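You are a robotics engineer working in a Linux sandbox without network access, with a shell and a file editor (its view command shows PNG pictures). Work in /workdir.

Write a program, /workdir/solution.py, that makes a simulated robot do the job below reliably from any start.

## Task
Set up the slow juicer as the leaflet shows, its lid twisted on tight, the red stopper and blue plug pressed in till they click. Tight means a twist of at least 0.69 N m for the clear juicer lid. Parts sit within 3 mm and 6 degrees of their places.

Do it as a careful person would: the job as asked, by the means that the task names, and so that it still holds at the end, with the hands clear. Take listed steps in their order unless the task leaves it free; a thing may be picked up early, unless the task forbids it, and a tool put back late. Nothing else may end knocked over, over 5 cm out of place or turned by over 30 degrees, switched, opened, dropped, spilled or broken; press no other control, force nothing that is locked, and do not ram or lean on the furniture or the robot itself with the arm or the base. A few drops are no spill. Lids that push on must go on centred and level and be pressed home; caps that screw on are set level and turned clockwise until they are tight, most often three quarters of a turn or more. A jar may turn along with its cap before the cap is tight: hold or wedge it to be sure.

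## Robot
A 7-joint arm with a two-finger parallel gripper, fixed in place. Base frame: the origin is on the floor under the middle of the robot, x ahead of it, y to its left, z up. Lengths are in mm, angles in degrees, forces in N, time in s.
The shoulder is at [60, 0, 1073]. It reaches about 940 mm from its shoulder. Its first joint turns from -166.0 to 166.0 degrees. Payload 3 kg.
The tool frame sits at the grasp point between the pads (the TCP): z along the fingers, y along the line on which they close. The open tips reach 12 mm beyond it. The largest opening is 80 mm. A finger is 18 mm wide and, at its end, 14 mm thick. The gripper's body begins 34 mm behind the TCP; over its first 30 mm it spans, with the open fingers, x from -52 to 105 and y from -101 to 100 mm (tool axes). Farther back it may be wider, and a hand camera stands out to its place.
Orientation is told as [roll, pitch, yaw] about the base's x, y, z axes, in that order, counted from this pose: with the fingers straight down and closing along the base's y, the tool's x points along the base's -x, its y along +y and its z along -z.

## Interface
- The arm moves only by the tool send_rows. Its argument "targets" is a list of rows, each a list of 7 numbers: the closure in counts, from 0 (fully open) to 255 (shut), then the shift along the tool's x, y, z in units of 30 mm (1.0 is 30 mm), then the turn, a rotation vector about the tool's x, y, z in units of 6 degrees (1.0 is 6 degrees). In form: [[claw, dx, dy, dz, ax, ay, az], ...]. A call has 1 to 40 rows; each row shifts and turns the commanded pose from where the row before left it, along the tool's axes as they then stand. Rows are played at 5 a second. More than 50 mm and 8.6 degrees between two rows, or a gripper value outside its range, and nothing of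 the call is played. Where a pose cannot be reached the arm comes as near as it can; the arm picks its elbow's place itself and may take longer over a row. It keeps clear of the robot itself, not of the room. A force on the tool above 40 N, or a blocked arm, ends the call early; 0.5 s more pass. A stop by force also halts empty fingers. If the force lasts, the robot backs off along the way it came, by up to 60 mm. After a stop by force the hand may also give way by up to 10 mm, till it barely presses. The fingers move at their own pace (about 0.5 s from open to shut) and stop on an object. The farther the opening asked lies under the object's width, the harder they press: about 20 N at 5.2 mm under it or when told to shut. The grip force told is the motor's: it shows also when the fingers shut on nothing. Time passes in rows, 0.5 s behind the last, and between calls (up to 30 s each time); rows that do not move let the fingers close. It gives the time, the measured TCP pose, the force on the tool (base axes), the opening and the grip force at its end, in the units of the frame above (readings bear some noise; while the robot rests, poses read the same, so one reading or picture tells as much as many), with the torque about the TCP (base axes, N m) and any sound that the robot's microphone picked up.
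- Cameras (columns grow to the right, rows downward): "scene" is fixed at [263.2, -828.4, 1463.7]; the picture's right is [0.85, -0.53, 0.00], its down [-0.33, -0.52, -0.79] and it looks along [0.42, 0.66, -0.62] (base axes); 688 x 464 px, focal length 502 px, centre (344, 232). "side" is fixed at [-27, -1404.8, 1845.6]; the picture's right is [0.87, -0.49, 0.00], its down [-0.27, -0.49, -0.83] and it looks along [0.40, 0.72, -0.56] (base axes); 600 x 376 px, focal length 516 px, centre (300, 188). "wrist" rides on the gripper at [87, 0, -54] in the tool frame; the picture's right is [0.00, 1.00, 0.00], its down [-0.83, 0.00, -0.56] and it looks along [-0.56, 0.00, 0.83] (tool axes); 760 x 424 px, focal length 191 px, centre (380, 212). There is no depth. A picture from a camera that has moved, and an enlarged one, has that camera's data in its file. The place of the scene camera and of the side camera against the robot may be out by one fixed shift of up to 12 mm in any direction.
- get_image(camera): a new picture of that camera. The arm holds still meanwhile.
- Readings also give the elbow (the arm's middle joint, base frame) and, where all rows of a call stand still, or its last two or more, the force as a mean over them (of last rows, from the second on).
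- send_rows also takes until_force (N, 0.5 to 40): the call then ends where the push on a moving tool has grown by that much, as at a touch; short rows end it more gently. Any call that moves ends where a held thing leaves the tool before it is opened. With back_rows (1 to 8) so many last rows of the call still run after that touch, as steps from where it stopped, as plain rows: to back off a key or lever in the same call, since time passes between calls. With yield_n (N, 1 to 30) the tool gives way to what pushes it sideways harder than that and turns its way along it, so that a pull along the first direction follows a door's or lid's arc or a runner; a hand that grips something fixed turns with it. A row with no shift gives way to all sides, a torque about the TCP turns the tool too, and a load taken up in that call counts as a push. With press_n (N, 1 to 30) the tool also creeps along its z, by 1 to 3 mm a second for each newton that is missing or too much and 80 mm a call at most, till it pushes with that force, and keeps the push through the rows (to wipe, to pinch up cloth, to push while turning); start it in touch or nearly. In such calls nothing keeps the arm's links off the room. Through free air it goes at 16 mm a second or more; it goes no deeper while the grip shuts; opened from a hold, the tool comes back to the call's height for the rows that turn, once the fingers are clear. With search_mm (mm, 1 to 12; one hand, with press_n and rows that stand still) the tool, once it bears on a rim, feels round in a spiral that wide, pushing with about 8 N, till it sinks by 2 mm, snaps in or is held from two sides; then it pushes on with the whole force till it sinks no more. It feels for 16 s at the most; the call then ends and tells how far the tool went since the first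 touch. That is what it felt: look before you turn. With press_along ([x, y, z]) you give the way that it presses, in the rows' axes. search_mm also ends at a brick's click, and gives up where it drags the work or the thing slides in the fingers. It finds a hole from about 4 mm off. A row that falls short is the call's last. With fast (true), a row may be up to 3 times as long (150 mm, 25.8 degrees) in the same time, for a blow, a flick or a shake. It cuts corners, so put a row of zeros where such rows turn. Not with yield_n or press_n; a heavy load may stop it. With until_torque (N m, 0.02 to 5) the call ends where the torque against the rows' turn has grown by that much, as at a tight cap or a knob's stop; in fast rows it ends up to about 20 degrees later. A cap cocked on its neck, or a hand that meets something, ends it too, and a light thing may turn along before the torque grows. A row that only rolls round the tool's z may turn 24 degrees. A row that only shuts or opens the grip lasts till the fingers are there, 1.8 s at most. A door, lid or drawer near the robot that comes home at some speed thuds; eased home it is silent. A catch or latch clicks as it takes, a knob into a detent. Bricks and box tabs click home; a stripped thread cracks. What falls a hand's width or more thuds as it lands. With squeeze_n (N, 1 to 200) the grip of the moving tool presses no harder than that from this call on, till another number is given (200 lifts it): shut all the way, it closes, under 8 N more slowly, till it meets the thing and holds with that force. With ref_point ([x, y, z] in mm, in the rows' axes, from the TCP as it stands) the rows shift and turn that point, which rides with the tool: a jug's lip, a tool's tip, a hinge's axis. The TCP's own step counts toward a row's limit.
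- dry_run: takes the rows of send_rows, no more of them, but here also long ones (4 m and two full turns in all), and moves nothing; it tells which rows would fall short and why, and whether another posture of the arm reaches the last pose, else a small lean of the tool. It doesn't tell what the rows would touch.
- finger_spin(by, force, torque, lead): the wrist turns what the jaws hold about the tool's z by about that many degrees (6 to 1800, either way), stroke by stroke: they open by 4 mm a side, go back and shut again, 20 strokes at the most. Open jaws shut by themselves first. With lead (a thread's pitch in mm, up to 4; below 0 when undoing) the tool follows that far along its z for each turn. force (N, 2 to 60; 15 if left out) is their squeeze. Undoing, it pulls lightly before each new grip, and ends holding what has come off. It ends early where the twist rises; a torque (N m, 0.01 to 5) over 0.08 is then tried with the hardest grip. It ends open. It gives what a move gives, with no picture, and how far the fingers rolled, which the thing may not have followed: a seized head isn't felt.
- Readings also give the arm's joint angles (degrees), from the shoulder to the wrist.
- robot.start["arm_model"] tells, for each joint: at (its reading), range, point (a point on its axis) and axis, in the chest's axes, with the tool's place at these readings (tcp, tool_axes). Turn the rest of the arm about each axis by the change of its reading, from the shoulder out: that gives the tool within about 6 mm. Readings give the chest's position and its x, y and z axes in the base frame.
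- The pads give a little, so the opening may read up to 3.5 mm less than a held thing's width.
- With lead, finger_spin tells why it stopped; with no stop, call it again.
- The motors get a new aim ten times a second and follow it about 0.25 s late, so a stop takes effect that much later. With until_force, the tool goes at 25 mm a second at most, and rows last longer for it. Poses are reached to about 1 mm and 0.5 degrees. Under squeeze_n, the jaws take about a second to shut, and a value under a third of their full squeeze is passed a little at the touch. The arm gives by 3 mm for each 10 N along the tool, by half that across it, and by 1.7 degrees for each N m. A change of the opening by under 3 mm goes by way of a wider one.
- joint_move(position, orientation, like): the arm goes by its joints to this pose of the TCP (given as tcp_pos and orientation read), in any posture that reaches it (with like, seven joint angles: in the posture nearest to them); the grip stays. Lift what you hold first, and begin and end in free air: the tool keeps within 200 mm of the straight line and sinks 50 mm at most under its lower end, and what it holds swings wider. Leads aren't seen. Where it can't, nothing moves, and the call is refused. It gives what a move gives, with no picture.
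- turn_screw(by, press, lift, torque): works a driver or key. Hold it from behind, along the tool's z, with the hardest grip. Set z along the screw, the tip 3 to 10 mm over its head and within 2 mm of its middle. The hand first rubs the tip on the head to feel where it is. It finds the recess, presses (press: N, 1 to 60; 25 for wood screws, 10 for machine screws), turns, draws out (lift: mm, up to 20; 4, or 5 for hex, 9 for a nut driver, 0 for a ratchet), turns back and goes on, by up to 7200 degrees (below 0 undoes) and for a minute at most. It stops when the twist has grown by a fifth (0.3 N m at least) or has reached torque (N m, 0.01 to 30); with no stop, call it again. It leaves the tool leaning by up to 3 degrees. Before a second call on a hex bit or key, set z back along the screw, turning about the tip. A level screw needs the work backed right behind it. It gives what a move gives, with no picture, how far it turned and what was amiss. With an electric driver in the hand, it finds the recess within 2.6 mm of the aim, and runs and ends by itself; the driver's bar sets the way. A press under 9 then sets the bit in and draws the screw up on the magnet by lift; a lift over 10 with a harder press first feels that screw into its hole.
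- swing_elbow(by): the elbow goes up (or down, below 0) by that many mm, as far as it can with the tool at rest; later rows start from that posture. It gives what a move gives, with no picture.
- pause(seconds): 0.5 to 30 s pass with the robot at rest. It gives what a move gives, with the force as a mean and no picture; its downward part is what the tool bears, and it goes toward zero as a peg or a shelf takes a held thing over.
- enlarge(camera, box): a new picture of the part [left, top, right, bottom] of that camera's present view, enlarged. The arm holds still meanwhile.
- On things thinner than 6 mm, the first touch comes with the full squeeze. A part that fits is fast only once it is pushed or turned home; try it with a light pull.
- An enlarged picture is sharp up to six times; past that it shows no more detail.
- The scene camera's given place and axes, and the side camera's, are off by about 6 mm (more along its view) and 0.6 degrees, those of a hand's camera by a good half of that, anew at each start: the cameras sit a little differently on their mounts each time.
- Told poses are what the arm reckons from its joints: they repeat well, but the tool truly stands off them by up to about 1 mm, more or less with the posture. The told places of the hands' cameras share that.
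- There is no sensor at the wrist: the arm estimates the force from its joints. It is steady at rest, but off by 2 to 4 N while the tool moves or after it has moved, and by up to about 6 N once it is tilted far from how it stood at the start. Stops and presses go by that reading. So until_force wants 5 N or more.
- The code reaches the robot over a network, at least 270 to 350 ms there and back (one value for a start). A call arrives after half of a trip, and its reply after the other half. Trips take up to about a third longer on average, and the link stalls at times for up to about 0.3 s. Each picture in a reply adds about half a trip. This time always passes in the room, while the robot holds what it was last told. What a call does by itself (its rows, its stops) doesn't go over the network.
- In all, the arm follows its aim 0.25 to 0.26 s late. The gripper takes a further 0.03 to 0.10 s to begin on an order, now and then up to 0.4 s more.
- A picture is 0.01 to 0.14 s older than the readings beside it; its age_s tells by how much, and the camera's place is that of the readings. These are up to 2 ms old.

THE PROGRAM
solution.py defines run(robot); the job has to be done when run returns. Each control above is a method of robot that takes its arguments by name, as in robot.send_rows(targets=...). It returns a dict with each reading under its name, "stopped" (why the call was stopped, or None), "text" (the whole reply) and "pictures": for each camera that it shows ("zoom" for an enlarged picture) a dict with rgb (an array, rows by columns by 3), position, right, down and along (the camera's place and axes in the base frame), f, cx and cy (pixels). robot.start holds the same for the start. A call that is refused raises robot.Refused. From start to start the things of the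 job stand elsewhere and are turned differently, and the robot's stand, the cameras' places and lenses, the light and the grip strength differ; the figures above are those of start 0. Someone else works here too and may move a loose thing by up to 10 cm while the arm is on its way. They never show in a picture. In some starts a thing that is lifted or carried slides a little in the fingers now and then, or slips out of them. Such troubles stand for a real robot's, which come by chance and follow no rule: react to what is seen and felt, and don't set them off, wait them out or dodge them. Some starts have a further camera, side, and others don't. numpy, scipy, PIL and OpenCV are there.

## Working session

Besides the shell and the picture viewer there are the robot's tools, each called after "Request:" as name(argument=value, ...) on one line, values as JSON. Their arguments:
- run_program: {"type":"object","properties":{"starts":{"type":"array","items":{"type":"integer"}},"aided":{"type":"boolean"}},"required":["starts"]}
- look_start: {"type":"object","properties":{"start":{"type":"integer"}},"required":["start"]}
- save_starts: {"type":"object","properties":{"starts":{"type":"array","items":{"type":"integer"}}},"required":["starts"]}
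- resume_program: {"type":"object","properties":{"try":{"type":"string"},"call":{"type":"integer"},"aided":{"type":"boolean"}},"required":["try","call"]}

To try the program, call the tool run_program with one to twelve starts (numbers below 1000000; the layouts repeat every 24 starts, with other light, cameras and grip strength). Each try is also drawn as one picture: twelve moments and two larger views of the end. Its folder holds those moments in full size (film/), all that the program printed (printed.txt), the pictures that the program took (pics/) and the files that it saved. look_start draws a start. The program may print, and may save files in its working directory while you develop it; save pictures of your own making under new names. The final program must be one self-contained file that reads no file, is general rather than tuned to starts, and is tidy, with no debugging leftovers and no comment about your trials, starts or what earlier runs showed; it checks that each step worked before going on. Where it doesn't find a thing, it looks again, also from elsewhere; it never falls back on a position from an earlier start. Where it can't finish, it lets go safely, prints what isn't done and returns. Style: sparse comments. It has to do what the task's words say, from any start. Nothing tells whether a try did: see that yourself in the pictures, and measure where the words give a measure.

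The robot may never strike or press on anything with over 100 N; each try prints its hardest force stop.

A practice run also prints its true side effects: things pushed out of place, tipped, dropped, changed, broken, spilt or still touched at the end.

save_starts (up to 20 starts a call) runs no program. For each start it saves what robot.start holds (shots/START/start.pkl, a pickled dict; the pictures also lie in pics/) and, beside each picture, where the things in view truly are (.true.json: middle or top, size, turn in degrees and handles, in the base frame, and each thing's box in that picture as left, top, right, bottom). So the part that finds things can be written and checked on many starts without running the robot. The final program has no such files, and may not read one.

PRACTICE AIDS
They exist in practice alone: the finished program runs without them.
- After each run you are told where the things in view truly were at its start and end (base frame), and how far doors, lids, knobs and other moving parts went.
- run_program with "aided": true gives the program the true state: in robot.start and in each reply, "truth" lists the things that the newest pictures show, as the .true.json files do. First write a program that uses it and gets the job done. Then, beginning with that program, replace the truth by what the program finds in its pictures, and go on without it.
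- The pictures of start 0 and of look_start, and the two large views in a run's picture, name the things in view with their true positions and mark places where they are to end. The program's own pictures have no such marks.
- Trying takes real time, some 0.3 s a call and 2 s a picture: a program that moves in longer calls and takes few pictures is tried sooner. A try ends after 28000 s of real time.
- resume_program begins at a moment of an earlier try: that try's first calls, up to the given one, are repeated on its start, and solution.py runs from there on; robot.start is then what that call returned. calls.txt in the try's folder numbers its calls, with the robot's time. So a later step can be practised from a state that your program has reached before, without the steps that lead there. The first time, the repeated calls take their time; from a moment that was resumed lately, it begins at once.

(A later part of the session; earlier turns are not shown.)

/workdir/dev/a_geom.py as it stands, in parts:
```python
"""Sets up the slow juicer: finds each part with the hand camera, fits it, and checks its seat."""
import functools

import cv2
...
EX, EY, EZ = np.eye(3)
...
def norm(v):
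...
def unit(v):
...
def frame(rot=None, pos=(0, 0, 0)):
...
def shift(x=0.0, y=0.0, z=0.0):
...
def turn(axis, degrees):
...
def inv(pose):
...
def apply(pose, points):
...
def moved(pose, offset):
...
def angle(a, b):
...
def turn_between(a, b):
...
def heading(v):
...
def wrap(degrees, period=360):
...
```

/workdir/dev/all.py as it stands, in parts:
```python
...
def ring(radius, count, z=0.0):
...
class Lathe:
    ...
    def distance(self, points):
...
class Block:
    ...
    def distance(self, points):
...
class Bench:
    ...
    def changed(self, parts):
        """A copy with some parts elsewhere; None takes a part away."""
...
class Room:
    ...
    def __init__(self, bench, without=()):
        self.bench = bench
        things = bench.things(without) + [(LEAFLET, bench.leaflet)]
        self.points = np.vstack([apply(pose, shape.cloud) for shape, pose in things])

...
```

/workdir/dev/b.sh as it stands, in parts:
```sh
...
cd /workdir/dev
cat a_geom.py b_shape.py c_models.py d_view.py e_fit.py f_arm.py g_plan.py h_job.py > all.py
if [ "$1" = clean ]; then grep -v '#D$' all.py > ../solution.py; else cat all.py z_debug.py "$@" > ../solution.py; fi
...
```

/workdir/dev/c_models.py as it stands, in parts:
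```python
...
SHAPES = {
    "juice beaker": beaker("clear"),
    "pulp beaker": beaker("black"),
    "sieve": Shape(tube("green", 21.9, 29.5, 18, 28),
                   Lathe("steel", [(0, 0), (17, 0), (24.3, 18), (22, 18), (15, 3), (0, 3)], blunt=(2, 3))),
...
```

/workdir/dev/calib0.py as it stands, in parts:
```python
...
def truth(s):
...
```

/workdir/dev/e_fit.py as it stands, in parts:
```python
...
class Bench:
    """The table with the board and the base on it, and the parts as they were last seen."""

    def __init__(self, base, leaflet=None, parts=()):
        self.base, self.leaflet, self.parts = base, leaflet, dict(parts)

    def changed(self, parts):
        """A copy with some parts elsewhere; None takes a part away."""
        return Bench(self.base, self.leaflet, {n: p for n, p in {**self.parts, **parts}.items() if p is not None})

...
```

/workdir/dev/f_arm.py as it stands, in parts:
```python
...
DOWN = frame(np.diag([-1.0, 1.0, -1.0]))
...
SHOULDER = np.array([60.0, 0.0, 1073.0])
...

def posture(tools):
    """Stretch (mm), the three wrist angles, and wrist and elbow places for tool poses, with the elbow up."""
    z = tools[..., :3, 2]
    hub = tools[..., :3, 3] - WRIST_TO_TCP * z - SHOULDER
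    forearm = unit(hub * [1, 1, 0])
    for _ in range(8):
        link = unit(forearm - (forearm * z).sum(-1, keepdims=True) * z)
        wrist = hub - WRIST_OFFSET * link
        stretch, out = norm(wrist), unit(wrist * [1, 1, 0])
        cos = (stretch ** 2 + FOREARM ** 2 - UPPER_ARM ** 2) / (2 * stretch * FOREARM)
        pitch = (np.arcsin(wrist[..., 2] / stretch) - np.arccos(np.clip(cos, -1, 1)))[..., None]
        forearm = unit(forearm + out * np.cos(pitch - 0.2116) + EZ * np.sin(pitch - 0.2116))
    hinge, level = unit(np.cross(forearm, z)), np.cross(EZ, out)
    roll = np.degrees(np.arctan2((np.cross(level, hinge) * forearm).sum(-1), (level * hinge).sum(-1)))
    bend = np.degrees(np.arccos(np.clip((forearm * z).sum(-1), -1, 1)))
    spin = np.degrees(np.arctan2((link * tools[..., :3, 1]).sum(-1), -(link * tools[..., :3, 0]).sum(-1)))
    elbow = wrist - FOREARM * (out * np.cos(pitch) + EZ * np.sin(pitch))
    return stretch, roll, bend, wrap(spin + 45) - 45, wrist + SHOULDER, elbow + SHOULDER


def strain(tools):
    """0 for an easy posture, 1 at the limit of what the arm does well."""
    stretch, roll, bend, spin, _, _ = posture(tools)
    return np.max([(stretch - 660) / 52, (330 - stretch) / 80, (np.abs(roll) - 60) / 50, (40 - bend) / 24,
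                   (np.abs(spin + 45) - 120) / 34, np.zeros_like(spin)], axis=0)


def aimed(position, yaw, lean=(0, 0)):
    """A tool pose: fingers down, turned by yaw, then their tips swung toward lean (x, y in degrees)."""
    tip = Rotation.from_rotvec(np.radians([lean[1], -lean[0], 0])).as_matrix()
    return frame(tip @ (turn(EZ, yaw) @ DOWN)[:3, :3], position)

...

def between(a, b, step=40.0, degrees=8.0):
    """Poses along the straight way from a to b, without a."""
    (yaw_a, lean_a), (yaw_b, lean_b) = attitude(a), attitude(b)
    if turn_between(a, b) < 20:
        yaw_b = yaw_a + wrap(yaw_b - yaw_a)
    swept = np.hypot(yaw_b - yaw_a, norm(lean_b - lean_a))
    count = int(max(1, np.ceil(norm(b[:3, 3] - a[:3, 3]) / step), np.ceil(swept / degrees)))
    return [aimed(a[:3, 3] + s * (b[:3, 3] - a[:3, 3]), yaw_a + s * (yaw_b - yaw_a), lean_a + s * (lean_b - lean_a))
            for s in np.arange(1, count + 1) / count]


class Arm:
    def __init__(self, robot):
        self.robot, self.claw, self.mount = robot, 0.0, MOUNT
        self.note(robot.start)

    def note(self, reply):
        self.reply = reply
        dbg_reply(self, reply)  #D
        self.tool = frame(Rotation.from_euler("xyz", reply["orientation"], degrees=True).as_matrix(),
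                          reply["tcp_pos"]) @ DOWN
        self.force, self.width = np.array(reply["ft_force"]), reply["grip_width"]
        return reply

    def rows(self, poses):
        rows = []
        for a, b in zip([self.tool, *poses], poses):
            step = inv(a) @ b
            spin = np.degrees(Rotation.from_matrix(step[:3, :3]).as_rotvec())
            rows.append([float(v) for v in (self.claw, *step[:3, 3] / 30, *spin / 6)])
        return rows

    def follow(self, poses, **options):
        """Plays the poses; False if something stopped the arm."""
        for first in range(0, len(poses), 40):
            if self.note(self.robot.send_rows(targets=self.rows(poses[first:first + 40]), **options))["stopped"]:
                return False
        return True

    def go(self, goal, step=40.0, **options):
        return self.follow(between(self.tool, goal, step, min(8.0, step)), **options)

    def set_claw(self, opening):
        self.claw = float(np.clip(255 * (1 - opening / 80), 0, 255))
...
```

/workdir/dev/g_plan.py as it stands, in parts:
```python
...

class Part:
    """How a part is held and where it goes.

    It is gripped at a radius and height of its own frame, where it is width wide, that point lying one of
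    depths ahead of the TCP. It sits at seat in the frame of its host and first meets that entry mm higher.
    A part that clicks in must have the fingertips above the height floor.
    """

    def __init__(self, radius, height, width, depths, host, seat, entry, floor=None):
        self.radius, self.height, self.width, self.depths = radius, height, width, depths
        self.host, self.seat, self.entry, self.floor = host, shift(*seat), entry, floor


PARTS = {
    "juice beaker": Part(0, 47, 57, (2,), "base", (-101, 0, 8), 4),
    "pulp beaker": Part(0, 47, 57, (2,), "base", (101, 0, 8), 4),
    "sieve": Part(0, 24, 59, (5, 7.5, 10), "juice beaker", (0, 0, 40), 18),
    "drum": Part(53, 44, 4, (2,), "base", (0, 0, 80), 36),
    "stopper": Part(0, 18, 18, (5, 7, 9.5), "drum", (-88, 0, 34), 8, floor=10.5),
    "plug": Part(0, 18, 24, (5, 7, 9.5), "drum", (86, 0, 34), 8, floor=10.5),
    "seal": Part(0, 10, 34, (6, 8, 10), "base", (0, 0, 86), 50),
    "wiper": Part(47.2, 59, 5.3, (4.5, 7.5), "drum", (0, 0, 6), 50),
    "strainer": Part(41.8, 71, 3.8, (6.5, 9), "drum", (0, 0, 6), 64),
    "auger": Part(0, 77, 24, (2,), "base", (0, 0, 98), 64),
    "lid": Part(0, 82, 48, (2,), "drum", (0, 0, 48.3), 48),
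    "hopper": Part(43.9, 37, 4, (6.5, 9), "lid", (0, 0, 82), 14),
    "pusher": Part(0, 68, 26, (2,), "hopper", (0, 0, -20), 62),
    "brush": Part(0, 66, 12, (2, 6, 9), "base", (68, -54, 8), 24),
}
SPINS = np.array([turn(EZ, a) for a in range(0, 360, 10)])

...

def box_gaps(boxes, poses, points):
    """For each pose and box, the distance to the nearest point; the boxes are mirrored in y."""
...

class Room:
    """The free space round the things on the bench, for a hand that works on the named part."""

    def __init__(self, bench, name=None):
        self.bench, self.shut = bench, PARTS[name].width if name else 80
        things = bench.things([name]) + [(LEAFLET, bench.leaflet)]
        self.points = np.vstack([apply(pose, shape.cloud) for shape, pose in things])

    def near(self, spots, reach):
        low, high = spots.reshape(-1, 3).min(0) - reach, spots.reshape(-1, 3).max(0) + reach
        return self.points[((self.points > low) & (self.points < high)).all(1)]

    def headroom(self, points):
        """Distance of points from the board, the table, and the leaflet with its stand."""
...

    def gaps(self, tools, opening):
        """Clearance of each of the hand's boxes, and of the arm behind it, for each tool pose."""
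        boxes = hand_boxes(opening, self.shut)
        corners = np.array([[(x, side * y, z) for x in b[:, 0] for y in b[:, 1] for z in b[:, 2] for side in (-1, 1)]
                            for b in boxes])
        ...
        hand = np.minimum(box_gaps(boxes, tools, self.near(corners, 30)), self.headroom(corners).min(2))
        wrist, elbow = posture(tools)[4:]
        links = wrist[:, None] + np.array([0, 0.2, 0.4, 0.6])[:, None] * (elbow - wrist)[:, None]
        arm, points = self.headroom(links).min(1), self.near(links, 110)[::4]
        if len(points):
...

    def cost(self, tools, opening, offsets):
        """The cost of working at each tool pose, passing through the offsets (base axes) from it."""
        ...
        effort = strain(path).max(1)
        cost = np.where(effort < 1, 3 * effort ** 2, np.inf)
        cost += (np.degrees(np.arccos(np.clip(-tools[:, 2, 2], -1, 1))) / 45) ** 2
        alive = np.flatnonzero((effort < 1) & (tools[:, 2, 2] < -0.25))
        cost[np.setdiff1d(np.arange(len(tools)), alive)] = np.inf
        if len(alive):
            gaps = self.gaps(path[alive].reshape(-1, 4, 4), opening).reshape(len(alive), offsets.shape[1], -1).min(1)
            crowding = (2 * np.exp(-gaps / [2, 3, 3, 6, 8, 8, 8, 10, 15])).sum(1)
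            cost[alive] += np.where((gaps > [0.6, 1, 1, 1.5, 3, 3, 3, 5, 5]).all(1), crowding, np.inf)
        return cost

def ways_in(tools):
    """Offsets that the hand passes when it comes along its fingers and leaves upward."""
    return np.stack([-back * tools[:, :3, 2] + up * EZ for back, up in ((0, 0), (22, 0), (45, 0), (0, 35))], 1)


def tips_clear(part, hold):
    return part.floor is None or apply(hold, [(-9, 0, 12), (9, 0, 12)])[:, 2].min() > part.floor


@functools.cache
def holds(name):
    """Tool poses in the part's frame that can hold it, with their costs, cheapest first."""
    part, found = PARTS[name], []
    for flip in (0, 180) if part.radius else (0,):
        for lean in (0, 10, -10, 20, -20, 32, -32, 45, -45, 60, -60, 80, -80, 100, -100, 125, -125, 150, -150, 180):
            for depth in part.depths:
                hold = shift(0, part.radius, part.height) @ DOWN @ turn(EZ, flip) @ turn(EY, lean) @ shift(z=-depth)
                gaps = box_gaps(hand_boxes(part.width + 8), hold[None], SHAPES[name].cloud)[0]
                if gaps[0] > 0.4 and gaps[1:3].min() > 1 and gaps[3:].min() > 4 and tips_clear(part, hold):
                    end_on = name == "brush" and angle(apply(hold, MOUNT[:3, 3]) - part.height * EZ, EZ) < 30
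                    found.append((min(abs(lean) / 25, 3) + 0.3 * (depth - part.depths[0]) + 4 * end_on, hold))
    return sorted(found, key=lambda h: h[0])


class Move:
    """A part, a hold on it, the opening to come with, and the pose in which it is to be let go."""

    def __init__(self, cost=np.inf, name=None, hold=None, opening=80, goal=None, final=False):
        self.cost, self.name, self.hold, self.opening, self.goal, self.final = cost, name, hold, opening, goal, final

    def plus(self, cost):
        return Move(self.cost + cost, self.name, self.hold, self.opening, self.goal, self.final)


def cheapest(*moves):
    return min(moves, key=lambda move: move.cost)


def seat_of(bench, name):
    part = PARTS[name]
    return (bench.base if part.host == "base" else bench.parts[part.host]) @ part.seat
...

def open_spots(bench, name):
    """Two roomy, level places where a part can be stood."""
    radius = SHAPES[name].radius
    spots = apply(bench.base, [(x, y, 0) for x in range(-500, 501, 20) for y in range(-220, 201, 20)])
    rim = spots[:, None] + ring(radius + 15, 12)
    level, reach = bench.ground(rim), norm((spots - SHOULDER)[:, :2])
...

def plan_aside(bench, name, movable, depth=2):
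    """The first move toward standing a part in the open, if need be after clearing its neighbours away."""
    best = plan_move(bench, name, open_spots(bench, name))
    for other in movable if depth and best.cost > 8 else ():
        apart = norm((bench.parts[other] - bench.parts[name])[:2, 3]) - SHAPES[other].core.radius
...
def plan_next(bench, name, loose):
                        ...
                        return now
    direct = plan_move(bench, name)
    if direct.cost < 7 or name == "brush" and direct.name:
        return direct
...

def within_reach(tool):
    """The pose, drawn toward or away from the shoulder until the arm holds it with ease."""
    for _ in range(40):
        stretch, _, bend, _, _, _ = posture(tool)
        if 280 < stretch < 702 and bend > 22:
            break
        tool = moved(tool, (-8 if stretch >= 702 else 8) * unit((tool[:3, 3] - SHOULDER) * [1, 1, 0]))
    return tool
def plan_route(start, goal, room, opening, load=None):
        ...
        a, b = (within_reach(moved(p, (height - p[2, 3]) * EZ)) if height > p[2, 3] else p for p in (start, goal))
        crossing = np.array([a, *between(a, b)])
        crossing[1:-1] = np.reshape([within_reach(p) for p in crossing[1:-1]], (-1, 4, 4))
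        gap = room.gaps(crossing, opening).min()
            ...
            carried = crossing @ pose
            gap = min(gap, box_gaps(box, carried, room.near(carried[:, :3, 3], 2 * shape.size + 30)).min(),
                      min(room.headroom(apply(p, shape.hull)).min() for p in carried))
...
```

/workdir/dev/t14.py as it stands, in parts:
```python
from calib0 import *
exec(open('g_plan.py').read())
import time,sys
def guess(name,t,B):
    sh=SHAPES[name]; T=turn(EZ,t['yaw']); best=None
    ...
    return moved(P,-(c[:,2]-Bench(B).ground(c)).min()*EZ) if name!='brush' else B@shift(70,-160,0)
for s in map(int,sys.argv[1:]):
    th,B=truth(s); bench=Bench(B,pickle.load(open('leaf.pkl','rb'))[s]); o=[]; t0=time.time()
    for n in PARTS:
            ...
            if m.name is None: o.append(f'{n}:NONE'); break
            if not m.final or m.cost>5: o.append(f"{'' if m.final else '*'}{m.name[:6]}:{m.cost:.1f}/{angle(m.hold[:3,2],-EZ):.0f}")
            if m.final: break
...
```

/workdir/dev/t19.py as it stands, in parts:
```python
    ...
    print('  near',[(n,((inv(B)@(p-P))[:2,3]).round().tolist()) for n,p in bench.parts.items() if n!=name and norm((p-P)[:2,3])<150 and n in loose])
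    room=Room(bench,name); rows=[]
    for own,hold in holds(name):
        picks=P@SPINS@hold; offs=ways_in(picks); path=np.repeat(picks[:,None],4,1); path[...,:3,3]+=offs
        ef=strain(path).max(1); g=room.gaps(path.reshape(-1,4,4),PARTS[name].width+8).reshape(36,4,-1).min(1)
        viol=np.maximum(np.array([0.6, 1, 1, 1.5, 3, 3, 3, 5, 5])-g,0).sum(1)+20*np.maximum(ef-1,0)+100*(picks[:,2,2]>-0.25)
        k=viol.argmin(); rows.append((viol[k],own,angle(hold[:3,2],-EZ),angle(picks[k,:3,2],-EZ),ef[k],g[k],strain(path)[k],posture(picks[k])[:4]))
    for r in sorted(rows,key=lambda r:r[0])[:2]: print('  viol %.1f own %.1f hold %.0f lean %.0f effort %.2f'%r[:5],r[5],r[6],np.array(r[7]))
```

```bash
cd /workdir/dev; cp f_arm.py f_arm.old; cp g_plan.py g_plan.old; cp h_job.py h_job.old
python3 - <<'E'
p=open('f_arm.py').read()
a=p.index('def posture'); b=p.index('def aimed')
p=p[:a]+'''def posture(tools):
    """Stretch (mm), the three wrist angles, and wrist and elbow places for tool poses, with the elbow up."""
    z = tools[..., :3, 2]
    hub = tools[..., :3, 3] - WRIST_TO_TCP * z - SHOULDER
    forearm = unit(hub * [1, 1, 0])
    level = np.cross(EZ, forearm)
    for _ in range(8):
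        hinge, along = unit(np.cross(forearm, z)), (forearm * z).sum(-1, keepdims=True)
        side = np.where(((hinge * level).sum(-1, keepdims=True) < -0.3) & (along > 0.87), -1, 1)
        link = side * unit(forearm - along * z)
        wrist = hub - WRIST_OFFSET * link
        stretch, out = norm(wrist), unit(wrist * [1, 1, 0])
        cos = (stretch ** 2 + FOREARM ** 2 - UPPER_ARM ** 2) / (2 * stretch * FOREARM)
        pitch = (np.arcsin(wrist[..., 2] / stretch) - np.arccos(np.clip(cos, -1, 1)))[..., None]
        forearm = unit(forearm + out * np.cos(pitch - 0.2116) + EZ * np.sin(pitch - 0.2116))
    hinge, level = side * unit(np.cross(forearm, z)), np.cross(EZ, out)
    roll = np.degrees(np.arctan2((np.cross(level, hinge) * forearm).sum(-1), (level * hinge).sum(-1)))
    bend = side[..., 0] * np.degrees(np.arccos(np.clip((forearm * z).sum(-1), -1, 1)))
    spin = np.degrees(np.arctan2((link * tools[..., :3, 1]).sum(-1), -(link * tools[..., :3, 0]).sum(-1)))
    elbow = wrist - FOREARM * (out * np.cos(pitch) + EZ * np.sin(pitch))
    return stretch, roll, bend, wrap(spin + 45) - 45, wrist + SHOULDER, elbow + SHOULDER


def strain(tools):
    """0 for an easy posture, 1 at the limit of what the arm does well."""
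    stretch, roll, bend, spin, _, _ = posture(tools)
    return np.max([(stretch - 660) / 56, (330 - stretch) / 80, (np.abs(roll) - 60) / 50,
                   np.maximum((40 - bend) / 55, 0) ** 0.6, (np.abs(spin + 45) - 120) / 34], axis=0)


'''+p[b:]
a=p.index('def between'); b=p.index('    def set_claw')
p=p[:a]+'''def between(a, b, step=40.0, degrees=8.0):
    """Poses along the straight way from a to b, without a."""
    (yaw_a, lean_a), (yaw_b, lean_b) = attitude(a), attitude(b)
    if turn_between(a, b) < 20:
        yaw_b = yaw_a + wrap(yaw_b - yaw_a)
    yawed, leaned = abs(yaw_b - yaw_a), norm(lean_b - lean_a)
    skew = np.sin(np.radians(max(norm(lean_a), norm(lean_b))))
    swept = np.sqrt(yawed ** 2 + leaned ** 2 + 2 * skew * yawed * leaned)
    count = int(max(1, np.ceil(norm(b[:3, 3] - a[:3, 3]) / step), np.ceil(swept / degrees)))
    return [aimed(a[:3, 3] + s * (b[:3, 3] - a[:3, 3]), yaw_a + s * (yaw_b - yaw_a), lean_a + s * (lean_b - lean_a))
            for s in np.arange(1, count + 1) / count]


class Arm:
    def __init__(self, robot):
        self.robot, self.claw, self.mount, self.heard = robot, 0.0, MOUNT, ""
        self.note(robot.start)

    def note(self, reply):
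        """Takes over the readings of a reply; False if something stopped the call."""
        self.reply = reply
        dbg_reply(self, reply)  #D
        self.tool = frame(Rotation.from_euler("xyz", reply["orientation"], degrees=True).as_matrix(),
                          reply["tcp_pos"]) @ DOWN
        self.force, self.width = np.array(reply["ft_force"]), reply["grip_width"]
        self.heard += str(reply.get("heard") or "")
        return not reply["stopped"]

    def play(self, steps, **options):
        """Plays steps (shift in mm and turn in degrees, tool axes) on from the commanded pose."""
        rows = [[self.claw, *map(float, np.divide(step, [30, 30, 30, 6, 6, 6]))] for step in steps]
        return self.note(self.robot.send_rows(targets=rows, **options))

    def follow(self, poses, **options):
        for first in range(0, len(poses), 40):
            steps = [inv(a) @ b for a, b in zip([self.tool, *poses[first:]], poses[first:first + 40])]
            if not self.play([[*s[:3, 3], *Rotation.from_matrix(s[:3, :3]).as_rotvec(degrees=True)] for s in steps],
                             **options):
                return False
        return True

    def go(self, goal, step=40.0, **options):
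        return self.follow(between(self.tool, goal, step, min(8.0, step)), **options)

    def nudge(self, offset, count=1):
        """Shifts the commanded pose (base axes), whether or not the tool has kept up with it."""
        return self.play([[*offset @ self.tool[:3, :3] / count, 0, 0, 0]] * count)

    def feel(self, goal, step, force, slack):
        """Moves until a touch, and on with more force if that came early; gives the mm still to go."""
        for limit in (force, force + 4):
            self.go(goal, step, until_force=limit)
            left = norm(goal[:3, 3] - self.tool[:3, 3])
            if left < slack:
                break
        return left

    def straighten(self):
        """Brings the arm back to its elbow-up posture with the tool where it is."""
        _, roll, bend, spin, _, elbow = posture(self.tool)
        if abs(self.reply["joint angles"][4] - roll) > 70:
            like = [heading(self.tool[:3, 3] - SHOULDER), 0, 0, 110, float(roll), float(bend), float(spin)]
            with contextlib.suppress(self.robot.Refused):
                self.note(self.robot.joint_move(position=self.reply["tcp_pos"], orientation=self.reply["orientation"],
                                                like=like))
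        if norm(self.reply["elbow"] - elbow) > 70:
            with contextlib.suppress(self.robot.Refused):
                self.note(self.robot.swing_elbow(by=float(max(elbow[2] - self.reply["elbow"][2], 10))))

'''+p[b:]
open('f_arm.py','w').write(p)
p=open('a_geom.py').read().replace('import functools\n','import contextlib\nimport functools\n'); open('a_geom.py','w').write(p)

p=open('g_plan.py').read()
a=p.index('class Part'); b=p.index('SPINS =')
p=p[:a]+'''class Part:
    """How a part is held and where it goes.

    It is gripped at a radius where it is width wide; each grip is a height on the part and how far that point lies
    ahead of the TCP. It sits at seat in the frame of its host and first meets that entry mm higher. Its fits
    score about usual. A part that clicks in needs the fingertips above the height floor.
    """

    def __init__(self, radius, width, grips, host, seat, entry, usual, floor=None):
        self.radius, self.width, self.grips, self.usual = radius, width, grips, usual
        self.host, self.seat, self.entry, self.floor = host, shift(*seat), entry, floor


PARTS = {
    "juice beaker": Part(0, 57, ((47, 2), (47, 7)), "base", (-101, 0, 8), 4, 0.45),
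    "pulp beaker": Part(0, 57, ((47, 2), (47, 7)), "base", (101, 0, 8), 4, 0.6),
    "sieve": Part(0, 59, ((24, 5), (24, 7.5), (24, 10)), "juice beaker", (0, 0, 40), 18, 0.65),
    "drum": Part(53, 4, ((44, 2), (50, 6.5)), "base", (0, 0, 80), 36, 0.47),
    "stopper": Part(0, 18, ((18, 5), (18, 7), (18, 9.5)), "drum", (-88, 0, 34), 8, 0.6, floor=10.5),
    "plug": Part(0, 24, ((18, 5), (18, 7), (18, 9.5)), "drum", (86, 0, 34), 8, 0.6, floor=10.5),
    "seal": Part(0, 34, ((10, 6), (10, 8), (10, 10)), "base", (0, 0, 86), 50, 0.6),
    "wiper": Part(47.2, 5.3, ((59, 4.5), (59, 7.5)), "drum", (0, 0, 6), 50, 0.6),
    "strainer": Part(41.8, 3.8, ((71, 6.5), (71, 9)), "drum", (0, 0, 6), 64, 0.58),
    "auger": Part(0, 24, ((77, 2), (77, 7)), "base", (0, 0, 98), 64, 0.48),
    "lid": Part(0, 48, ((82, 2), (82, 7)), "drum", (0, 0, 48.3), 48, 0.4),
    "hopper": Part(43.9, 4, ((37, 6.5), (37, 9), (39, 9)), "lid", (0, 0, 82), 14, 0.52),
    "pusher": Part(0, 26, ((68, 2), (68, 7)), "hopper", (0, 0, -20), 62, 0.55),
    "brush": Part(0, 12, ((66, 2), (66, 6), (66, 9)), "base", (68, -54, 8), 24, 0.35),
}
'''+p[b:]
p=p.replace('''        cost = np.where(effort < 1, 3 * effort ** 2, np.inf)
        cost += (np.degrees(np.arccos(np.clip(-tools[:, 2, 2], -1, 1))) / 45) ** 2
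        alive = np.flatnonzero((effort < 1) & (tools[:, 2, 2] < -0.25))
        cost[np.setdiff1d(np.arange(len(tools)), alive)] = np.inf
''','''        lean = np.degrees(np.arccos(np.clip(-tools[:, 2, 2], -1, 1)))
        cost = np.where((effort < 1) & (lean < 84), 3 * effort ** 2 + 6 * effort ** 6 + (lean / 45) ** 2, np.inf)
        alive = np.flatnonzero(cost < np.inf)
''')
a=p.index('def ways_in'); b=p.index('def open_spots')
p=p[:a]+'''def ways_in(tools):
    """Offsets that the hand passes when it comes along its fingers and leaves upward."""
    return np.stack([-back * tools[:, :3, 2] + up * EZ for back, up in ((0, 0), (22, 0), (45, 0), (0, 35), (45, 60))], 1)


class Hold:
    """A tool pose in a part's frame, the part's width between the fingers, and how poor a grip that is."""

    def __init__(self, pose, width, cost=0.0):
        self.pose, self.width, self.cost = pose, width, cost


@functools.cache
def holds(name):
    """The ways to hold a part, best first."""
    part, shape, found = PARTS[name], SHAPES[name], []
    for flip in (0, 180) if part.radius else (0,):
        for lean in (0, 10, -10, 20, -20, 32, -32, 45, -45, 60, -60, 80, -80, 100, -100, 125, -125, 150, -150, 180):
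            for height, depth in part.grips:
                pose = shift(0, part.radius, height) @ DOWN @ turn(EZ, flip) @ turn(EY, lean) @ shift(z=-depth)
                gaps = box_gaps(hand_boxes(part.width + 8), pose[None], shape.cloud)[0]
                end_on = name == "brush" and angle(apply(pose, MOUNT[:3, 3]) - height * EZ, EZ) < 30
                if gaps[0] > 0.4 and gaps[1:3].min() > 1 and gaps[3:].min() > 4:
                    found.append(Hold(pose, part.width,
                                      min(abs(lean) / 25, 3) + 0.3 * (depth - part.grips[0][1]) + 4 * end_on))
    for depth in (5, 8) if part.floor else ():
        found.append(Hold(shift(*shape.middle) @ turn(EX, 90) @ shift(z=-depth), shape.height, 4 + 0.3 * depth))
    return sorted(found, key=lambda hold: hold.cost)


class Move:
    """A part, a hold on it, the opening to come with, and the pose in which it is to be let go."""

    def __init__(self, cost=np.inf, name=None, hold=None, opening=80, goal=None, final=False):
        self.cost, self.name, self.hold, self.opening, self.goal, self.final = cost, name, hold, opening, goal, final

    def plus(self, cost):
        return Move(self.cost + cost, self.name, self.hold, self.opening, self.goal, self.final)


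def cheapest(*moves):
    return min(moves, key=lambda move: move.cost)


def seat_of(bench, name):
    part = PARTS[name]
    return (bench.base if part.host == "base" else bench.parts[part.host]) @ part.seat


def drop_costs(room, name, hold, goal, final):
    """The cost of letting a part go at the goal, for each spin of the hold about the part's axis."""
    part, drops = PARTS[name], goal @ SPINS @ hold.pose
    if final and part.floor and apply(hold.pose, [(-9, 0, 12), (9, 0, 12)])[:, 2].min() < part.floor:
        return np.full(len(SPINS), np.inf)
    rise = np.tile([0, 0, part.entry * final + 15], (len(drops), 1, 1))
    return room.cost(drops, hold.width, hold.width + 8, np.concatenate([ways_in(drops), rise], 1))


def plan_move(bench, name, goals=None):
    """The best single move of a part to its seat, or else to one of the goals."""
    room, final, best = Room(bench, name), goals is None, Move()
    stride = final and SHAPES[name].period // 10 or 1
    for hold in holds(name):
        if hold.cost > best.cost:
            break
        picks, openings = bench.parts[name] @ SPINS @ hold.pose, (min(hold.width + 18, 80), hold.width + 8)
        taking = hold.cost + np.array([room.cost(picks, hold.width, opening, ways_in(picks)) + 1.5 * k
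                                       for k, opening in enumerate(openings)])
        for failed in bench.failed.get(name, ()):
            taking += 4 * (np.einsum("nij,ij->n", picks[:, :3, :3], failed[:3, :3]) > 2.85)
        for goal in [seat_of(bench, name)] if final else goals:
            if taking.min() >= best.cost:
                break
            leaving = drop_costs(room, name, hold, goal, final)
            for k in range(0, len(SPINS), stride):
                total = taking + np.roll(leaving, -k)
                wide, spin = np.unravel_index(total.argmin(), total.shape)
                best = cheapest(best, Move(total[wide, spin], name, Hold(SPINS[spin] @ hold.pose, hold.width),
                                           openings[wide], goal @ SPINS[k], final))
    return best


def plan_drop(bench, name, hold, goals=None):
    """The best way to let go of a part that is in the hand: at its seat, or else at one of the goals."""
    room, final, best = Room(bench, name), goals is None, Move()
    for goal in [seat_of(bench, name)] if final else goals:
        costs = drop_costs(room, name, hold, goal, final)
        for k in range(0, len(SPINS), final and SHAPES[name].period // 10 or 1):
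            best = cheapest(best, Move(costs[k], name, hold, 80, goal @ SPINS[k], final))
    return best


'''+p[b:]
p=p.replace('''        self.bench, self.shut = bench, PARTS[name].width if name else 80
''','''        self.bench = bench
''').replace('''    """The free space round the things on the bench, for a hand that works on the named part."""''','''    """The free space round the things on the bench, the named part left out."""''')
p=p.replace('def gaps(self, tools, opening):','def gaps(self, tools, opening, shut=80):').replace('hand_boxes(opening, self.shut)','hand_boxes(opening, shut)')
p=p.replace('def cost(self, tools, opening, offsets):','def cost(self, tools, width, opening, offsets):')
p=p.replace("gaps = self.gaps(path[alive].reshape(-1, 4, 4), opening).reshape(len(alive), offsets.shape[1], -1).min(1)",
 "gaps = self.gaps(path[alive].reshape(-1, 4, 4), opening, width)\n            gaps = gaps.reshape(len(alive), offsets.shape[1], -1).min(1)")
p=p.replace('''def plan_aside(bench, name, movable, depth=2):
    """The first move toward standing a part in the open, if need be after clearing its neighbours away."""
    best = plan_move(bench, name, open_spots(bench, name))
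''','''def laid_down(name, spots):
    """Poses of a part lying on its side at the spots, its top pointing outward or sideways."""
    shape, poses = SHAPES[name], []
    for spot in spots:
        for way in (-80, 0, 80):
            pose = turn(EZ, heading(spot[:3, 3] - SHOULDER) + way) @ turn(EY, shape.lying) @ shift(*-shape.middle)
            poses.append(moved(pose, spot[:3, 3] - apply(pose, shape.hull)[:, 2].min() * EZ))
    return poses


def plan_aside(bench, name, movable, depth=2):
    """The first move toward standing a part in the open, if need be after turning it or clearing its neighbours."""
    spots = open_spots(bench, name)
    best = plan_move(bench, name, spots)
    if best.cost > 22 and bench.parts[name][2, 2] < 0.5:
        best = cheapest(best, plan_move(bench, name, laid_down(name, spots)).plus(12))
''')
p=p.replace('''        stretch, _, bend, _, _, _ = posture(tool)
        if 280 < stretch < 702 and bend > 22:
            break
        tool = moved(tool, (-8 if stretch >= 702 else 8) * unit((tool[:3, 3] - SHOULDER) * [1, 1, 0]))''','''        stretch, _, bend, _, _, _ = posture(tool)
        if 280 < stretch < 706 and bend > least_bend:
            break
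        tool = moved(tool, (-8 if stretch >= 706 else 8) * unit((tool[:3, 3] - SHOULDER) * [1, 1, 0]))''').replace('def within_reach(tool):','def within_reach(tool, least_bend=-15):')
p=p.replace("[within_reach(p) for p in crossing[1:-1]]","[within_reach(p, least_bend) for p in crossing[1:-1]]")
p=p.replace("        crossing = np.array([a, *between(a, b)])\n","        crossing, least_bend = np.array([a, *between(a, b)]), min(22, posture(a)[2], posture(b)[2]) - 2\n")
open('g_plan.py','w').write(p)

p=open('e_fit.py').read()
p=p.replace('''    def __init__(self, base, leaflet=None, parts=()):
        self.base, self.leaflet, self.parts = base, leaflet, dict(parts)
''','''    def __init__(self, base, leaflet=None, parts=(), failed=()):
        self.base, self.leaflet, self.parts, self.failed = base, leaflet, dict(parts), dict(failed)
''').replace('''        return Bench(self.base, self.leaflet, {n: p for n, p in {**self.parts, **parts}.items() if p is not None})''','''        parts = {name: pose for name, pose in {**self.parts, **parts}.items() if pose is not None}
        return Bench(self.base, self.leaflet, parts, self.failed)''').replace('''    """The table with the board and the base on it, and the parts as they were last seen."""''','''    """The table with the board and the base on it, the parts as last seen, and the grasps that failed on them."""''')
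open('e_fit.py','w').write(p)
E
sed -i 's/angle(m.hold\[:3,2\]/angle(m.hold.pose[:3,2]/' t14.py
(timeout 560 python3 t14.py 9 11 12 15 0 1 2 3  > o1.txt 2>&1 & timeout 560 python3 t14.py 17 18 19 4 5 6 8 > o2.txt 2>&1; wait); cat o1.txt o2.txt
```

```text
9 seal:5.9/0 pusher:9.0/45 brush:5.6/45 17
11 stopper:NONE *seal:12.9/32 brush:5.9/45 61
12 drum:NONE *seal:12.9/32 brush:5.9/45 40
15 seal:6.4/0 *pusher:12.0/80 brush:5.8/45 29
0 seal:7.7/0 brush:5.8/45 39
1 plug:9.0/20 brush:10.4/45 54
2 *seal:12.0/20 brush:5.7/45 27
3 *auger:12.1/0 *seal:13.8/20 brush:5.7/45 87
17 *auger:10.4/10 *stoppe:8.7/45 *seal:12.4/32 brush:5.8/45 56
18 plug:NONE seal:5.2/0 pusher:7.9/60 brush:5.7/45 23
19 *seal:16.5/45 seal:5.1/0 brush:8.8/45 38
4 seal:5.3/0 brush:5.9/45 26
5 *seal:10.6/10 brush:5.7/45 25
6 sieve:14.0/20 *auger:10.4/10 brush:5.7/45 68
8 *stoppe:4.1/20 plug:8.5/20 seal:9.5/0 brush:5.7/45 155
```

```bash
cd /workdir/dev; sed -i 's/for own,hold in holds(name):/for H in holds(name):\n        own,hold=H.cost,H.pose/; s/Room(bench,name)/Room(bench,name)/; s/path=np.repeat(picks\[:,None\],4,1)/path=np.repeat(picks[:,None],5,1)/; s/PARTS\[name\].width+8).reshape(36,4,-1)/H.width+8,H.width).reshape(36,5,-1)/; s/picks\[:,2,2\]>-0.25/picks[:,2,2]>-0.1/; s/\[:2\]: print/[:4]: print/' t19.py; python3 t19.py 11:stopper 12:drum 18:plug; python3 - <<'E'
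import os; os.chdir('/workdir/dev')
from calib0 import *
exec(open('g_plan.py').read())
for n in ('drum','hopper','wiper','strainer'):
    print(n,sorted({(round(angle(h.pose[:3,2],-EZ)),round(float(h.pose[2,3]),1)) for h in holds(n)}))
E
```

```text
== 11:stopper [606.0, -94.0, 774.0] tilt 0 B [ 24. -92.   0.] axis [0. 0. 1.] reach 554.0 leaf [228.3 229.9] -8
  near [('seal', [-31.0, -141.0]), ('brush', [46.0, -68.0])]
  viol 1.5 own 0.8 hold 20 lean 20 effort 0.75 [ 8.3 17.1 24.8  9.6  1.5  8.4  3.  17.8 81.2] [0.7 0.7 0.7 0.7 0.7] [458.6  68.8   6.1 -84.2]
  viol 1.5 own 1.4 hold 20 lean 20 effort 0.75 [ 9.6 18.9 26.4  9.5  1.5  8.5  4.7 19.8 81.9] [0.7 0.7 0.7 0.7 0.7] [457.1  68.3   6.1 -83.8]
  viol 1.5 own 2.1 hold 20 lean 20 effort 0.75 [ 9.6 21.1 28.4  9.5  1.5  8.9  5.5 22.3 83.5] [0.7 0.7 0.7 0.7 0.7] [455.2  67.8   6.2 -83.3]
  viol 2.5 own 3.8 hold 60 lean 60 effort 1.00 [  2.3   4.8   6.2   0.   12.7  19.8   2.   46.2 101.6] [1.  1.  0.9 1.  0.8] [ 454.8 -109.8   51.8  -20.7]
== 12:drum [438.0, 792.0, 788.0] tilt 12 B [-320.2  116.2   -1.1] axis [0.  0.2 1. ] reach 873.0 leaf [188.2 168.4] -3
  near []
  viol 0.0 own 2.6 hold 32 lean 20 effort 0.99 [ 40.3  57.7  70.4  67.5  65.  113.6  85.  134.4 156.3] [1.  0.8 0.7 0.9 0.7] [ 715.5  -14.    49.4 -143.8]
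  viol 0.0 own 2.6 hold 32 lean 20 effort 0.99 [ 40.3  57.7  70.4  67.5  65.   50.8  72.7 134.4 156.3] [1.  0.8 0.7 0.9 0.7] [715.5 -14.   49.4  36.2]
  viol 0.0 own 2.6 hold 32 lean 27 effort 1.00 [ 44.8  60.3  71.4  52.3  65.1  46.3  68.9 127.1 159.7] [1.  0.9 0.7 0.9 0.7] [716.   25.8  51.2 -40.8]
  viol 0.3 own 1.3 hold 32 lean 20 effort 1.02 [ 30.2  47.6  60.3  65.9  61.5 103.5  75.  128.4 146.1] [1.  0.9 0.7 0.9 0.7] [ 717.   -13.9   49.7 -143.9]
== 18:plug [643.0, 606.0, 762.0] tilt 90 B [-80.2 136.4  -0. ] axis [-1.  -0.1  0. ] reach 842.0 leaf [180.1 224.9] 5
  near []
  viol 13.3 own 3.8 hold 60 lean 32 effort 1.21 [-4.   1.6 11.7  0.   0.  46.  22.2 54.7 15. ] [1.2 1.1 1.  1.1 0.9] [728.  -35.   62.  -69.2]
  viol 14.7 own 3.0 hold 60 lean 32 effort 1.23 [-3.6 -0.5  9.6  0.   0.  46.  20.  53.9 12.9] [1.2 1.1 1.  1.1 0.9] [728.8 -35.1  61.8 -69.2]
  viol 15.8 own 6.4 hold 90 lean 2 effort 1.64 [ 7.7 14.6 28.6 41.1 44.7  0.  12.  40.7 11. ] [1.6 1.6 1.5 1.6 1.5] [751.8   0.2  68.4  -4.1]
  viol 16.0 own 5.5 hold 90 lean 2 effort 1.65 [ 4.7 11.8 25.6 38.1 44.4  0.  12.  40.7  8.3] [1.6 1.6 1.5 1.6 1.5] [752.3   0.2  68.2  -4.1]
drum [(0, 46.0), (0, 56.5), (10, 46.0), (10, 56.4), (20, 45.9), (20, 56.1), (32, 45.7), (32, 55.5)]
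hopper [(0, 43.5), (0, 46.0), (0, 48.0), (10, 43.4), (10, 45.9), (10, 47.9), (20, 43.1), (20, 45.5), (20, 47.5), (32, 42.5), (32, 44.6), (32, 46.6), (45, 45.4)]
wiper [(0, 63.5), (0, 66.5), (10, 63.4), (10, 66.4), (20, 63.2), (20, 66.0), (32, 62.8), (32, 65.4)]
strainer [(0, 77.5), (0, 80.0), (10, 77.4), (10, 79.9), (20, 77.1), (20, 79.5), (32, 76.5), (32, 78.6)]
```

```bash
cd /workdir/dev; python3 - <<'E'
p=open('g_plan.py').read()
p=p.replace('''    for depth in (5, 8) if part.floor else ():
        found.append(Hold(shift(*shape.middle) @ turn(EX, 90) @ shift(z=-depth), shape.height, 4 + 0.3 * depth))
''','''    for side, depth in ((90, 5), (-90, 5), (90, 8), (-90, 8)) if part.floor else ():
        found.append(Hold(shift(*shape.middle) @ turn(EX, side) @ shift(z=-depth), shape.height, 4 + 0.3 * depth))
''')
p=p.replace('''            crowding = (2 * np.exp(-gaps / [2, 3, 3, 6, 8, 8, 8, 10, 15])).sum(1)
            cost[alive] += np.where((gaps > [0.6, 1, 1, 1.5, 3, 3, 3, 5, 5]).all(1), crowding, np.inf)''','''            crowding = 2 * np.exp(-gaps / [2, 3, 3, 6, 8, 8, 8, 10, 15]).sum(1) + 6 * np.exp(-gaps[:, 3:] / 2).sum(1)
            cost[alive] += np.where((gaps > [0.6, 1, 1, 1, 1, 1.5, 1.5, 3, 5]).all(1), crowding, np.inf)''')
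open('g_plan.py','w').write(p)
E
cat > t20.py <<'E'
from calib0 import *
exec(open('g_plan.py').read())
src=open('t14.py').read(); exec(src[src.index('def guess'):src.index('for s in map')])
s,name=12,'drum'
th,B=truth(s); bench=Bench(B,pickle.load(open('leaf.pkl','rb'))[s]); loose=list(PARTS)
for n in PARTS:
    if n in th: bench.parts[n]=guess(n,th[n],B)
for n in PARTS:
    if n==name: break
    bench.parts[n]=seat_of(bench,n); loose.remove(n)
room=Room(bench,name)
print(heading((inv(B)@bench.parts[name])[:3,0]),[inv(B)@s for s in open_spots(bench,name)])
for h in holds(name):
    picks=bench.parts[name]@SPINS@h.pose
    t=room.cost(picks,4,12,ways_in(picks))
    if np.isfinite(t).any():
        k=np.flatnonzero(np.isfinite(t)); print(k,t[k],drop_costs(room,name,h,seat_of(bench,name),True)[k], np.array(posture(seat_of(bench,name)@SPINS[k]@h.pose)[:4]).T)
import cProfile,pstats
pr=cProfile.Profile(); pr.enable(); plan_next(bench,'seal',loose); pr.disable(); pstats.Stats(pr).sort_stats('tottime').print_stats(6)
E
python3 t20.py | cut -c1-160
```

```text
-141.63228574782576 [array([[   1.,    0.,    0., -480.],
       [   0.,    1.,    0.,  180.],
       [   0.,    0.,    1.,  -12.],
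       [   0.,    0.,    0.,    1.]])]
[4] [8.86] [inf] [[742.69  22.2  103.68  44.7 ]]
[4] [8.87] [inf] [[ 742.69   22.2   103.68 -135.3 ]]
         406130 function calls (405554 primitive calls) in 2.956 seconds

   Ordered by: internal time
   List reduced from 138 to 6 due to restriction <6>

   ncalls  tottime  percall  cumtime  percall filename:lineno(function)
      148    1.635    0.011    1.844    0.012 <string>:49(box_gaps)
    17562    0.377    0.000    0.377    0.000 {method 'reduce' of 'numpy.ufunc' objects}
       88    0.161    0.002    2.687    0.031 <string>:81(gaps)
     1184    0.137    0.000    0.137    0.000 {built-in method builtins.sum}
       88    0.115    0.001    0.115    0.001 {built-in method numpy._core._multiarray_umath.c_einsum}
      224    0.088    0.000    0.328    0.001 <string>:9(posture)
```

```bash
cd /workdir/dev; python3 - <<'E'
p=open('g_plan.py').read()
a=p.index('def box_gaps'); b=p.index('class Room')
p=p[:a]+'''def box_corners(box, poses):
    corners = np.array([(x, side * y, z) for x in box[:, 0] for y in box[:, 1] for z in box[:, 2] for side in (-1, 1)])
    return corners @ poses[:, :3, :3].transpose(0, 2, 1) + poses[:, None, :3, 3]


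def near(points, spots, reach):
    low, high = spots.reshape(-1, 3).min(0) - reach, spots.reshape(-1, 3).max(0) + reach
    return points[((points > low) & (points < high)).all(1)]


def box_gaps(boxes, poses, points, reach=26):
    """For each pose and box, the distance to the nearest point, up to reach; the boxes are mirrored in y."""
    gaps, back = np.full((len(poses), len(boxes)), float(reach)), inv(poses).astype(np.float32)
    for k, box in enumerate(boxes.astype(np.float32)):
        close = near(points, box_corners(box, poses), reach).astype(np.float32)
        if len(close):
            local = back[:, :3, :3] @ close.T + back[:, :3, 3:]
            local[:, 1] = np.abs(local[:, 1])
            local -= np.clip(local, box[0, :, None], box[1, :, None])
            gaps[:, k] = np.minimum(np.sqrt(np.einsum("nip,nip->np", local, local).min(1)), reach)
    return gaps


'''+p[b:]
a=p.index('        self.points = np.vstack'); b=p.index('    def headroom')
p=p[:a]+'''        points = np.vstack([apply(pose, shape.cloud) for shape, pose in things])
        cells = np.round(points / 3.5).astype(int) @ [1, 10 ** 3, 10 ** 6]
        self.points = points[np.unique(cells, return_index=True)[1]]

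'''+p[b:]
a=p.index('        corners = np.array([[(x, side'); b=p.index('        wrist, elbow = posture(tools)[4:]')
p=p[:a]+'''        corners = np.stack([box_corners(box, tools) for box in boxes], 1)
        hand = np.minimum(box_gaps(boxes, tools, self.points), self.headroom(corners).min(2))
'''+p[b:]
p=p.replace("self.near(links, 110)[::4]","near(self.points, links, 110)[::4]")
p=p.replace("box_gaps(box, carried, room.near(carried[:, :3, 3], 2 * shape.size + 30)).min()","box_gaps(box, carried, room.points).min()")
p=p.replace('''    def cost(self, tools, width''','''    def spins(self, shape, goal, final):
        """The spins in which a part may stand at a goal: those of its symmetry, or all that leave it free."""
        if final or not shape.marks:
            return range(0, len(SPINS), shape.period // 10 or 1)
        close = near(self.points, goal[:3, 3], shape.size + 50)
        return [k for k, spin in enumerate(SPINS) if (shape.distance(apply(inv(goal @ spin), close)) > 12).all()]

    def cost(self, tools, width''')
p=p.replace('''    stride = final and SHAPES[name].period // 10 or 1
''','''    shape = SHAPES[name]
    goals = [(goal, room.spins(shape, goal, final)) for goal in ([seat_of(bench, name)] if final else goals)]
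''').replace('''        for failed in bench.failed.get(name, ()):''','''        if shape.marks:
            taking[:, box_gaps(hand_boxes(openings[0]), SPINS @ hold.pose, shape.marks.cloud).min(1) < 0.4] = np.inf
        for failed in bench.failed.get(name, ()):''').replace('''        for goal in [seat_of(bench, name)] if final else goals:
            if taking.min()''','''        for goal, spins in goals:
            if taking.min()''').replace("for k in range(0, len(SPINS), stride):","for k in spins:")
p=p.replace("for k in range(0, len(SPINS), final and SHAPES[name].period // 10 or 1):","for k in room.spins(SHAPES[name], goal, final):")
p=p.replace("    radius = SHAPES[name].radius\n    spots","    radius = SHAPES[name].core.radius\n    spots")
p=p.replace("rim = spots[:, None] + ring(radius + 15, 12)","rim = spots[:, None] + ring(radius + 12, 12)")
open('g_plan.py','w').write(p)
E
(timeout 560 python3 t14.py 9 11 12 15 0 1 2 3 7 10 > o1.txt 2>&1 & timeout 560 python3 t14.py 17 18 19 4 5 6 8 13 14 16 > o2.txt 2>&1; wait); cat o1.txt o2.txt
```

```text
9 seal:7.1/0 pusher:9.8/45 brush:6.2/45 10
11 stoppe:13.2/20 *seal:15.0/32 brush:6.4/45 23
12 *drum:17.7/32 plug:5.4/10 *seal:15.1/32 seal:5.3/0 brush:6.4/45 19
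15 seal:7.7/0 *pusher:13.5/80 brush:6.4/45 17
0 seal:9.8/0 brush:6.3/45 15
1 plug:9.6/20 seal:6.3/0 brush:12.4/45 27
2 plug:5.2/0 *seal:14.1/20 seal:5.9/0 brush:6.3/45 15
3 stoppe:7.7/0 *seal:15.9/20 seal:5.4/0 hopper:5.7/32 brush:6.3/45 19
7 plug:6.4/10 seal:6.9/0 brush:6.2/45 14
10 *seal:13.7/20 seal:5.4/0 brush:6.4/45 13
17 *auger:16.4/0 stoppe:6.9/0 *seal:14.6/32 seal:5.8/0 brush:6.4/45 33
18 *plug:23.1/90 *plug:21.9/80 *plug:21.9/80 *plug:21.9/80 *plug:21.9/80 *plug:21.9/80 *plug:21.9/80 seal:6.4/0 hopper:5.4/45 pusher:9.1/60 brush:6.3/45 53
19 *seal:18.3/45 seal:6.5/0 brush:9.7/45 18
4 seal:6.5/0 brush:6.4/45 12
5 seal:11.3/0 brush:6.3/45 14
6 sieve:15.5/20 *auger:12.9/0 seal:5.4/0 brush:6.2/45 34
8 *plug:7.2/32 *stoppe:5.4/20 *seal:14.8/20 brush:6.2/45 31
13 drum:6.5/32 seal:11.5/0 hopper:5.2/32 brush:6.2/45 12
14 seal:6.8/0 brush:6.3/45 8
16 seal:6.2/0 brush:7.8/45 12
```

```bash
cd /workdir/dev; python3 - <<'E'
p=open('g_plan.py').read()
p=p.replace("((18, 5), (18, 7), (18, 9.5))","((18, 5), (18, 7), (18, 9.5), (21, 7))")
p=p.replace('''    spots = open_spots(bench, name)
    best = plan_move(bench, name, spots)
    if best.cost > 22 and bench.parts[name][2, 2] < 0.5:
        best = cheapest(best, plan_move(bench, name, laid_down(name, spots)).plus(12))
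''','''    best = plan_move(bench, name, open_spots(bench, name))
''').replace("if need be after turning it or clearing its neighbours.","if need be after clearing its neighbours away.")
a=p.index('    direct = plan_move(bench, name)\n'); b=p.index('def within_reach')
p=p[:a]+'''    best = plan_move(bench, name)
    if best.cost < 7:
        return best
    spots = open_spots(bench, name)
    ideal = plan_move(bench.changed({name: spots[0]}), name).cost if spots and name != "brush" else np.inf
    if best.cost > ideal + 5:
        best = cheapest(best, plan_aside(bench, name, movable).plus(ideal + 4))
    if best.cost > 25 and bench.parts[name][2, 2] < 0.5:
        for pose in laid_down(name, spots):
            then = bench.changed({name: pose})
            after = min(plan_move(then, name).cost, plan_move(then, name, spots).cost + ideal + 4)
            if after + 4 < best.cost:
                best = cheapest(best, plan_move(bench, name, [pose]).plus(after + 4))
    return best


'''+p[b:]
open('g_plan.py','w').write(p)
E
timeout 560 python3 t14.py 18 15
```

```text
18 plug:NONE seal:6.4/0 hopper:5.4/45 pusher:9.1/60 brush:6.3/45 37
15 seal:7.7/0 *pusher:13.5/80 brush:6.4/45 15
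```

```bash
cd /workdir/dev; cat > t20.py <<'E'
from calib0 import *
exec(open('g_plan.py').read())
src=open('t14.py').read(); exec(src[src.index('def guess'):src.index('for s in map')])
np.set_printoptions(precision=1)
s,name=18,'plug'
th,B=truth(s); bench=Bench(B,pickle.load(open('leaf.pkl','rb'))[s]); loose=list(PARTS)
for n in PARTS:
    if n in th: bench.parts[n]=guess(n,th[n],B)
for n in PARTS:
    if n==name: break
    bench.parts[n]=seat_of(bench,n); loose.remove(n)
room=Room(bench,name); spots=open_spots(bench,name)
print([(inv(B)@s)[:3,3] for s in spots])
for pose in laid_down(name,spots):
    then=bench.changed({name:pose}); print(plan_move(bench,name,[pose]).cost,plan_move(then,name).cost,plan_move(then,name,spots).cost)
for h in holds(name):
    a=angle(h.pose[:3,2],-EZ)
    if 40<a<95:
        c=drop_costs(room,name,h,seat_of(bench,name),True); c2=drop_costs(room,name,h,spots[0],False)
        picks=pose@SPINS@h.pose
        print(round(a),h.pose[:3,3],round(h.pose[2,0],1),'seat',c.min().round(1),'park',c2.min().round(1),'pick',room.cost(picks,24,32,ways_in(picks)).min().round(1))
E
python3 t20.py
```

```text
[array([ 320., -160.,    0.]), array([-100., -200.,    0.])]
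inf 6.471897048939484 inf
inf 9.315655189440166 inf
inf 7.5916487158619415 inf
inf 7.027226672610996 inf
inf 9.808212759536373 inf
inf 9.268494985706525 inf
45 [ 3.5  0.  21.5] 0.7 seat inf park 1.6 pick inf
45 [-3.5  0.  21.5] -0.7 seat inf park inf pick inf
45 [ 4.9  0.  22.9] 0.7 seat inf park 1.5 pick inf
45 [ 4.9  0.  25.9] 0.7 seat 1.7 park 1.4 pick inf
45 [-4.9  0.  22.9] -0.7 seat inf park inf pick inf
45 [-4.9  0.  25.9] -0.7 seat 1.7 park inf pick inf
60 [ 4.3  0.  20.5] 0.9 seat inf park 14.2 pick inf
60 [-4.3  0.  20.5] -0.9 seat inf park inf pick 7.5
60 [ 6.1  0.  21.5] 0.9 seat inf park 12.7 pick inf
60 [ 6.1  0.  24.5] 0.9 seat 2.5 park 4.6 pick inf
60 [-6.1  0.  21.5] -0.9 seat inf park inf pick 6.9
60 [-6.1  0.  24.5] -0.9 seat 2.6 park inf pick inf
80 [ 4.9  0.  18.9] 1.0 seat inf park inf pick inf
80 [-4.9  0.  18.9] -1.0 seat inf park inf pick 1.5
45 [ 6.7  0.  24.7] 0.7 seat inf park 1.5 pick inf
45 [-6.7  0.  24.7] -0.7 seat inf park inf pick inf
80 [ 6.9  0.  19.2] 1.0 seat inf park inf pick inf
80 [ 6.9  0.  22.2] 1.0 seat 4.5 park inf pick inf
80 [-6.9  0.  19.2] -1.0 seat inf park inf pick 1.2
80 [-6.9  0.  22.2] -1.0 seat 5.1 park inf pick 1.2
60 [ 8.2  0.  22.8] 0.9 seat inf park 6.3 pick inf
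60 [-8.2  0.  22.8] -0.9 seat inf park inf pick 6.7
80 [ 9.4  0.  19.6] 1.0 seat inf park inf pick inf
80 [-9.4  0.  19.6] -1.0 seat inf park inf pick 1.0
90 [ 0.  5. 12.] 0.0 seat inf park inf pick 1.9
90 [ 0. -5. 12.] 0.0 seat inf park inf pick 1.9
90 [ 0.  8. 12.] 0.0 seat inf park inf pick 1.7
90 [ 0. -8. 12.] 0.0 seat inf park inf pick 1.7
```

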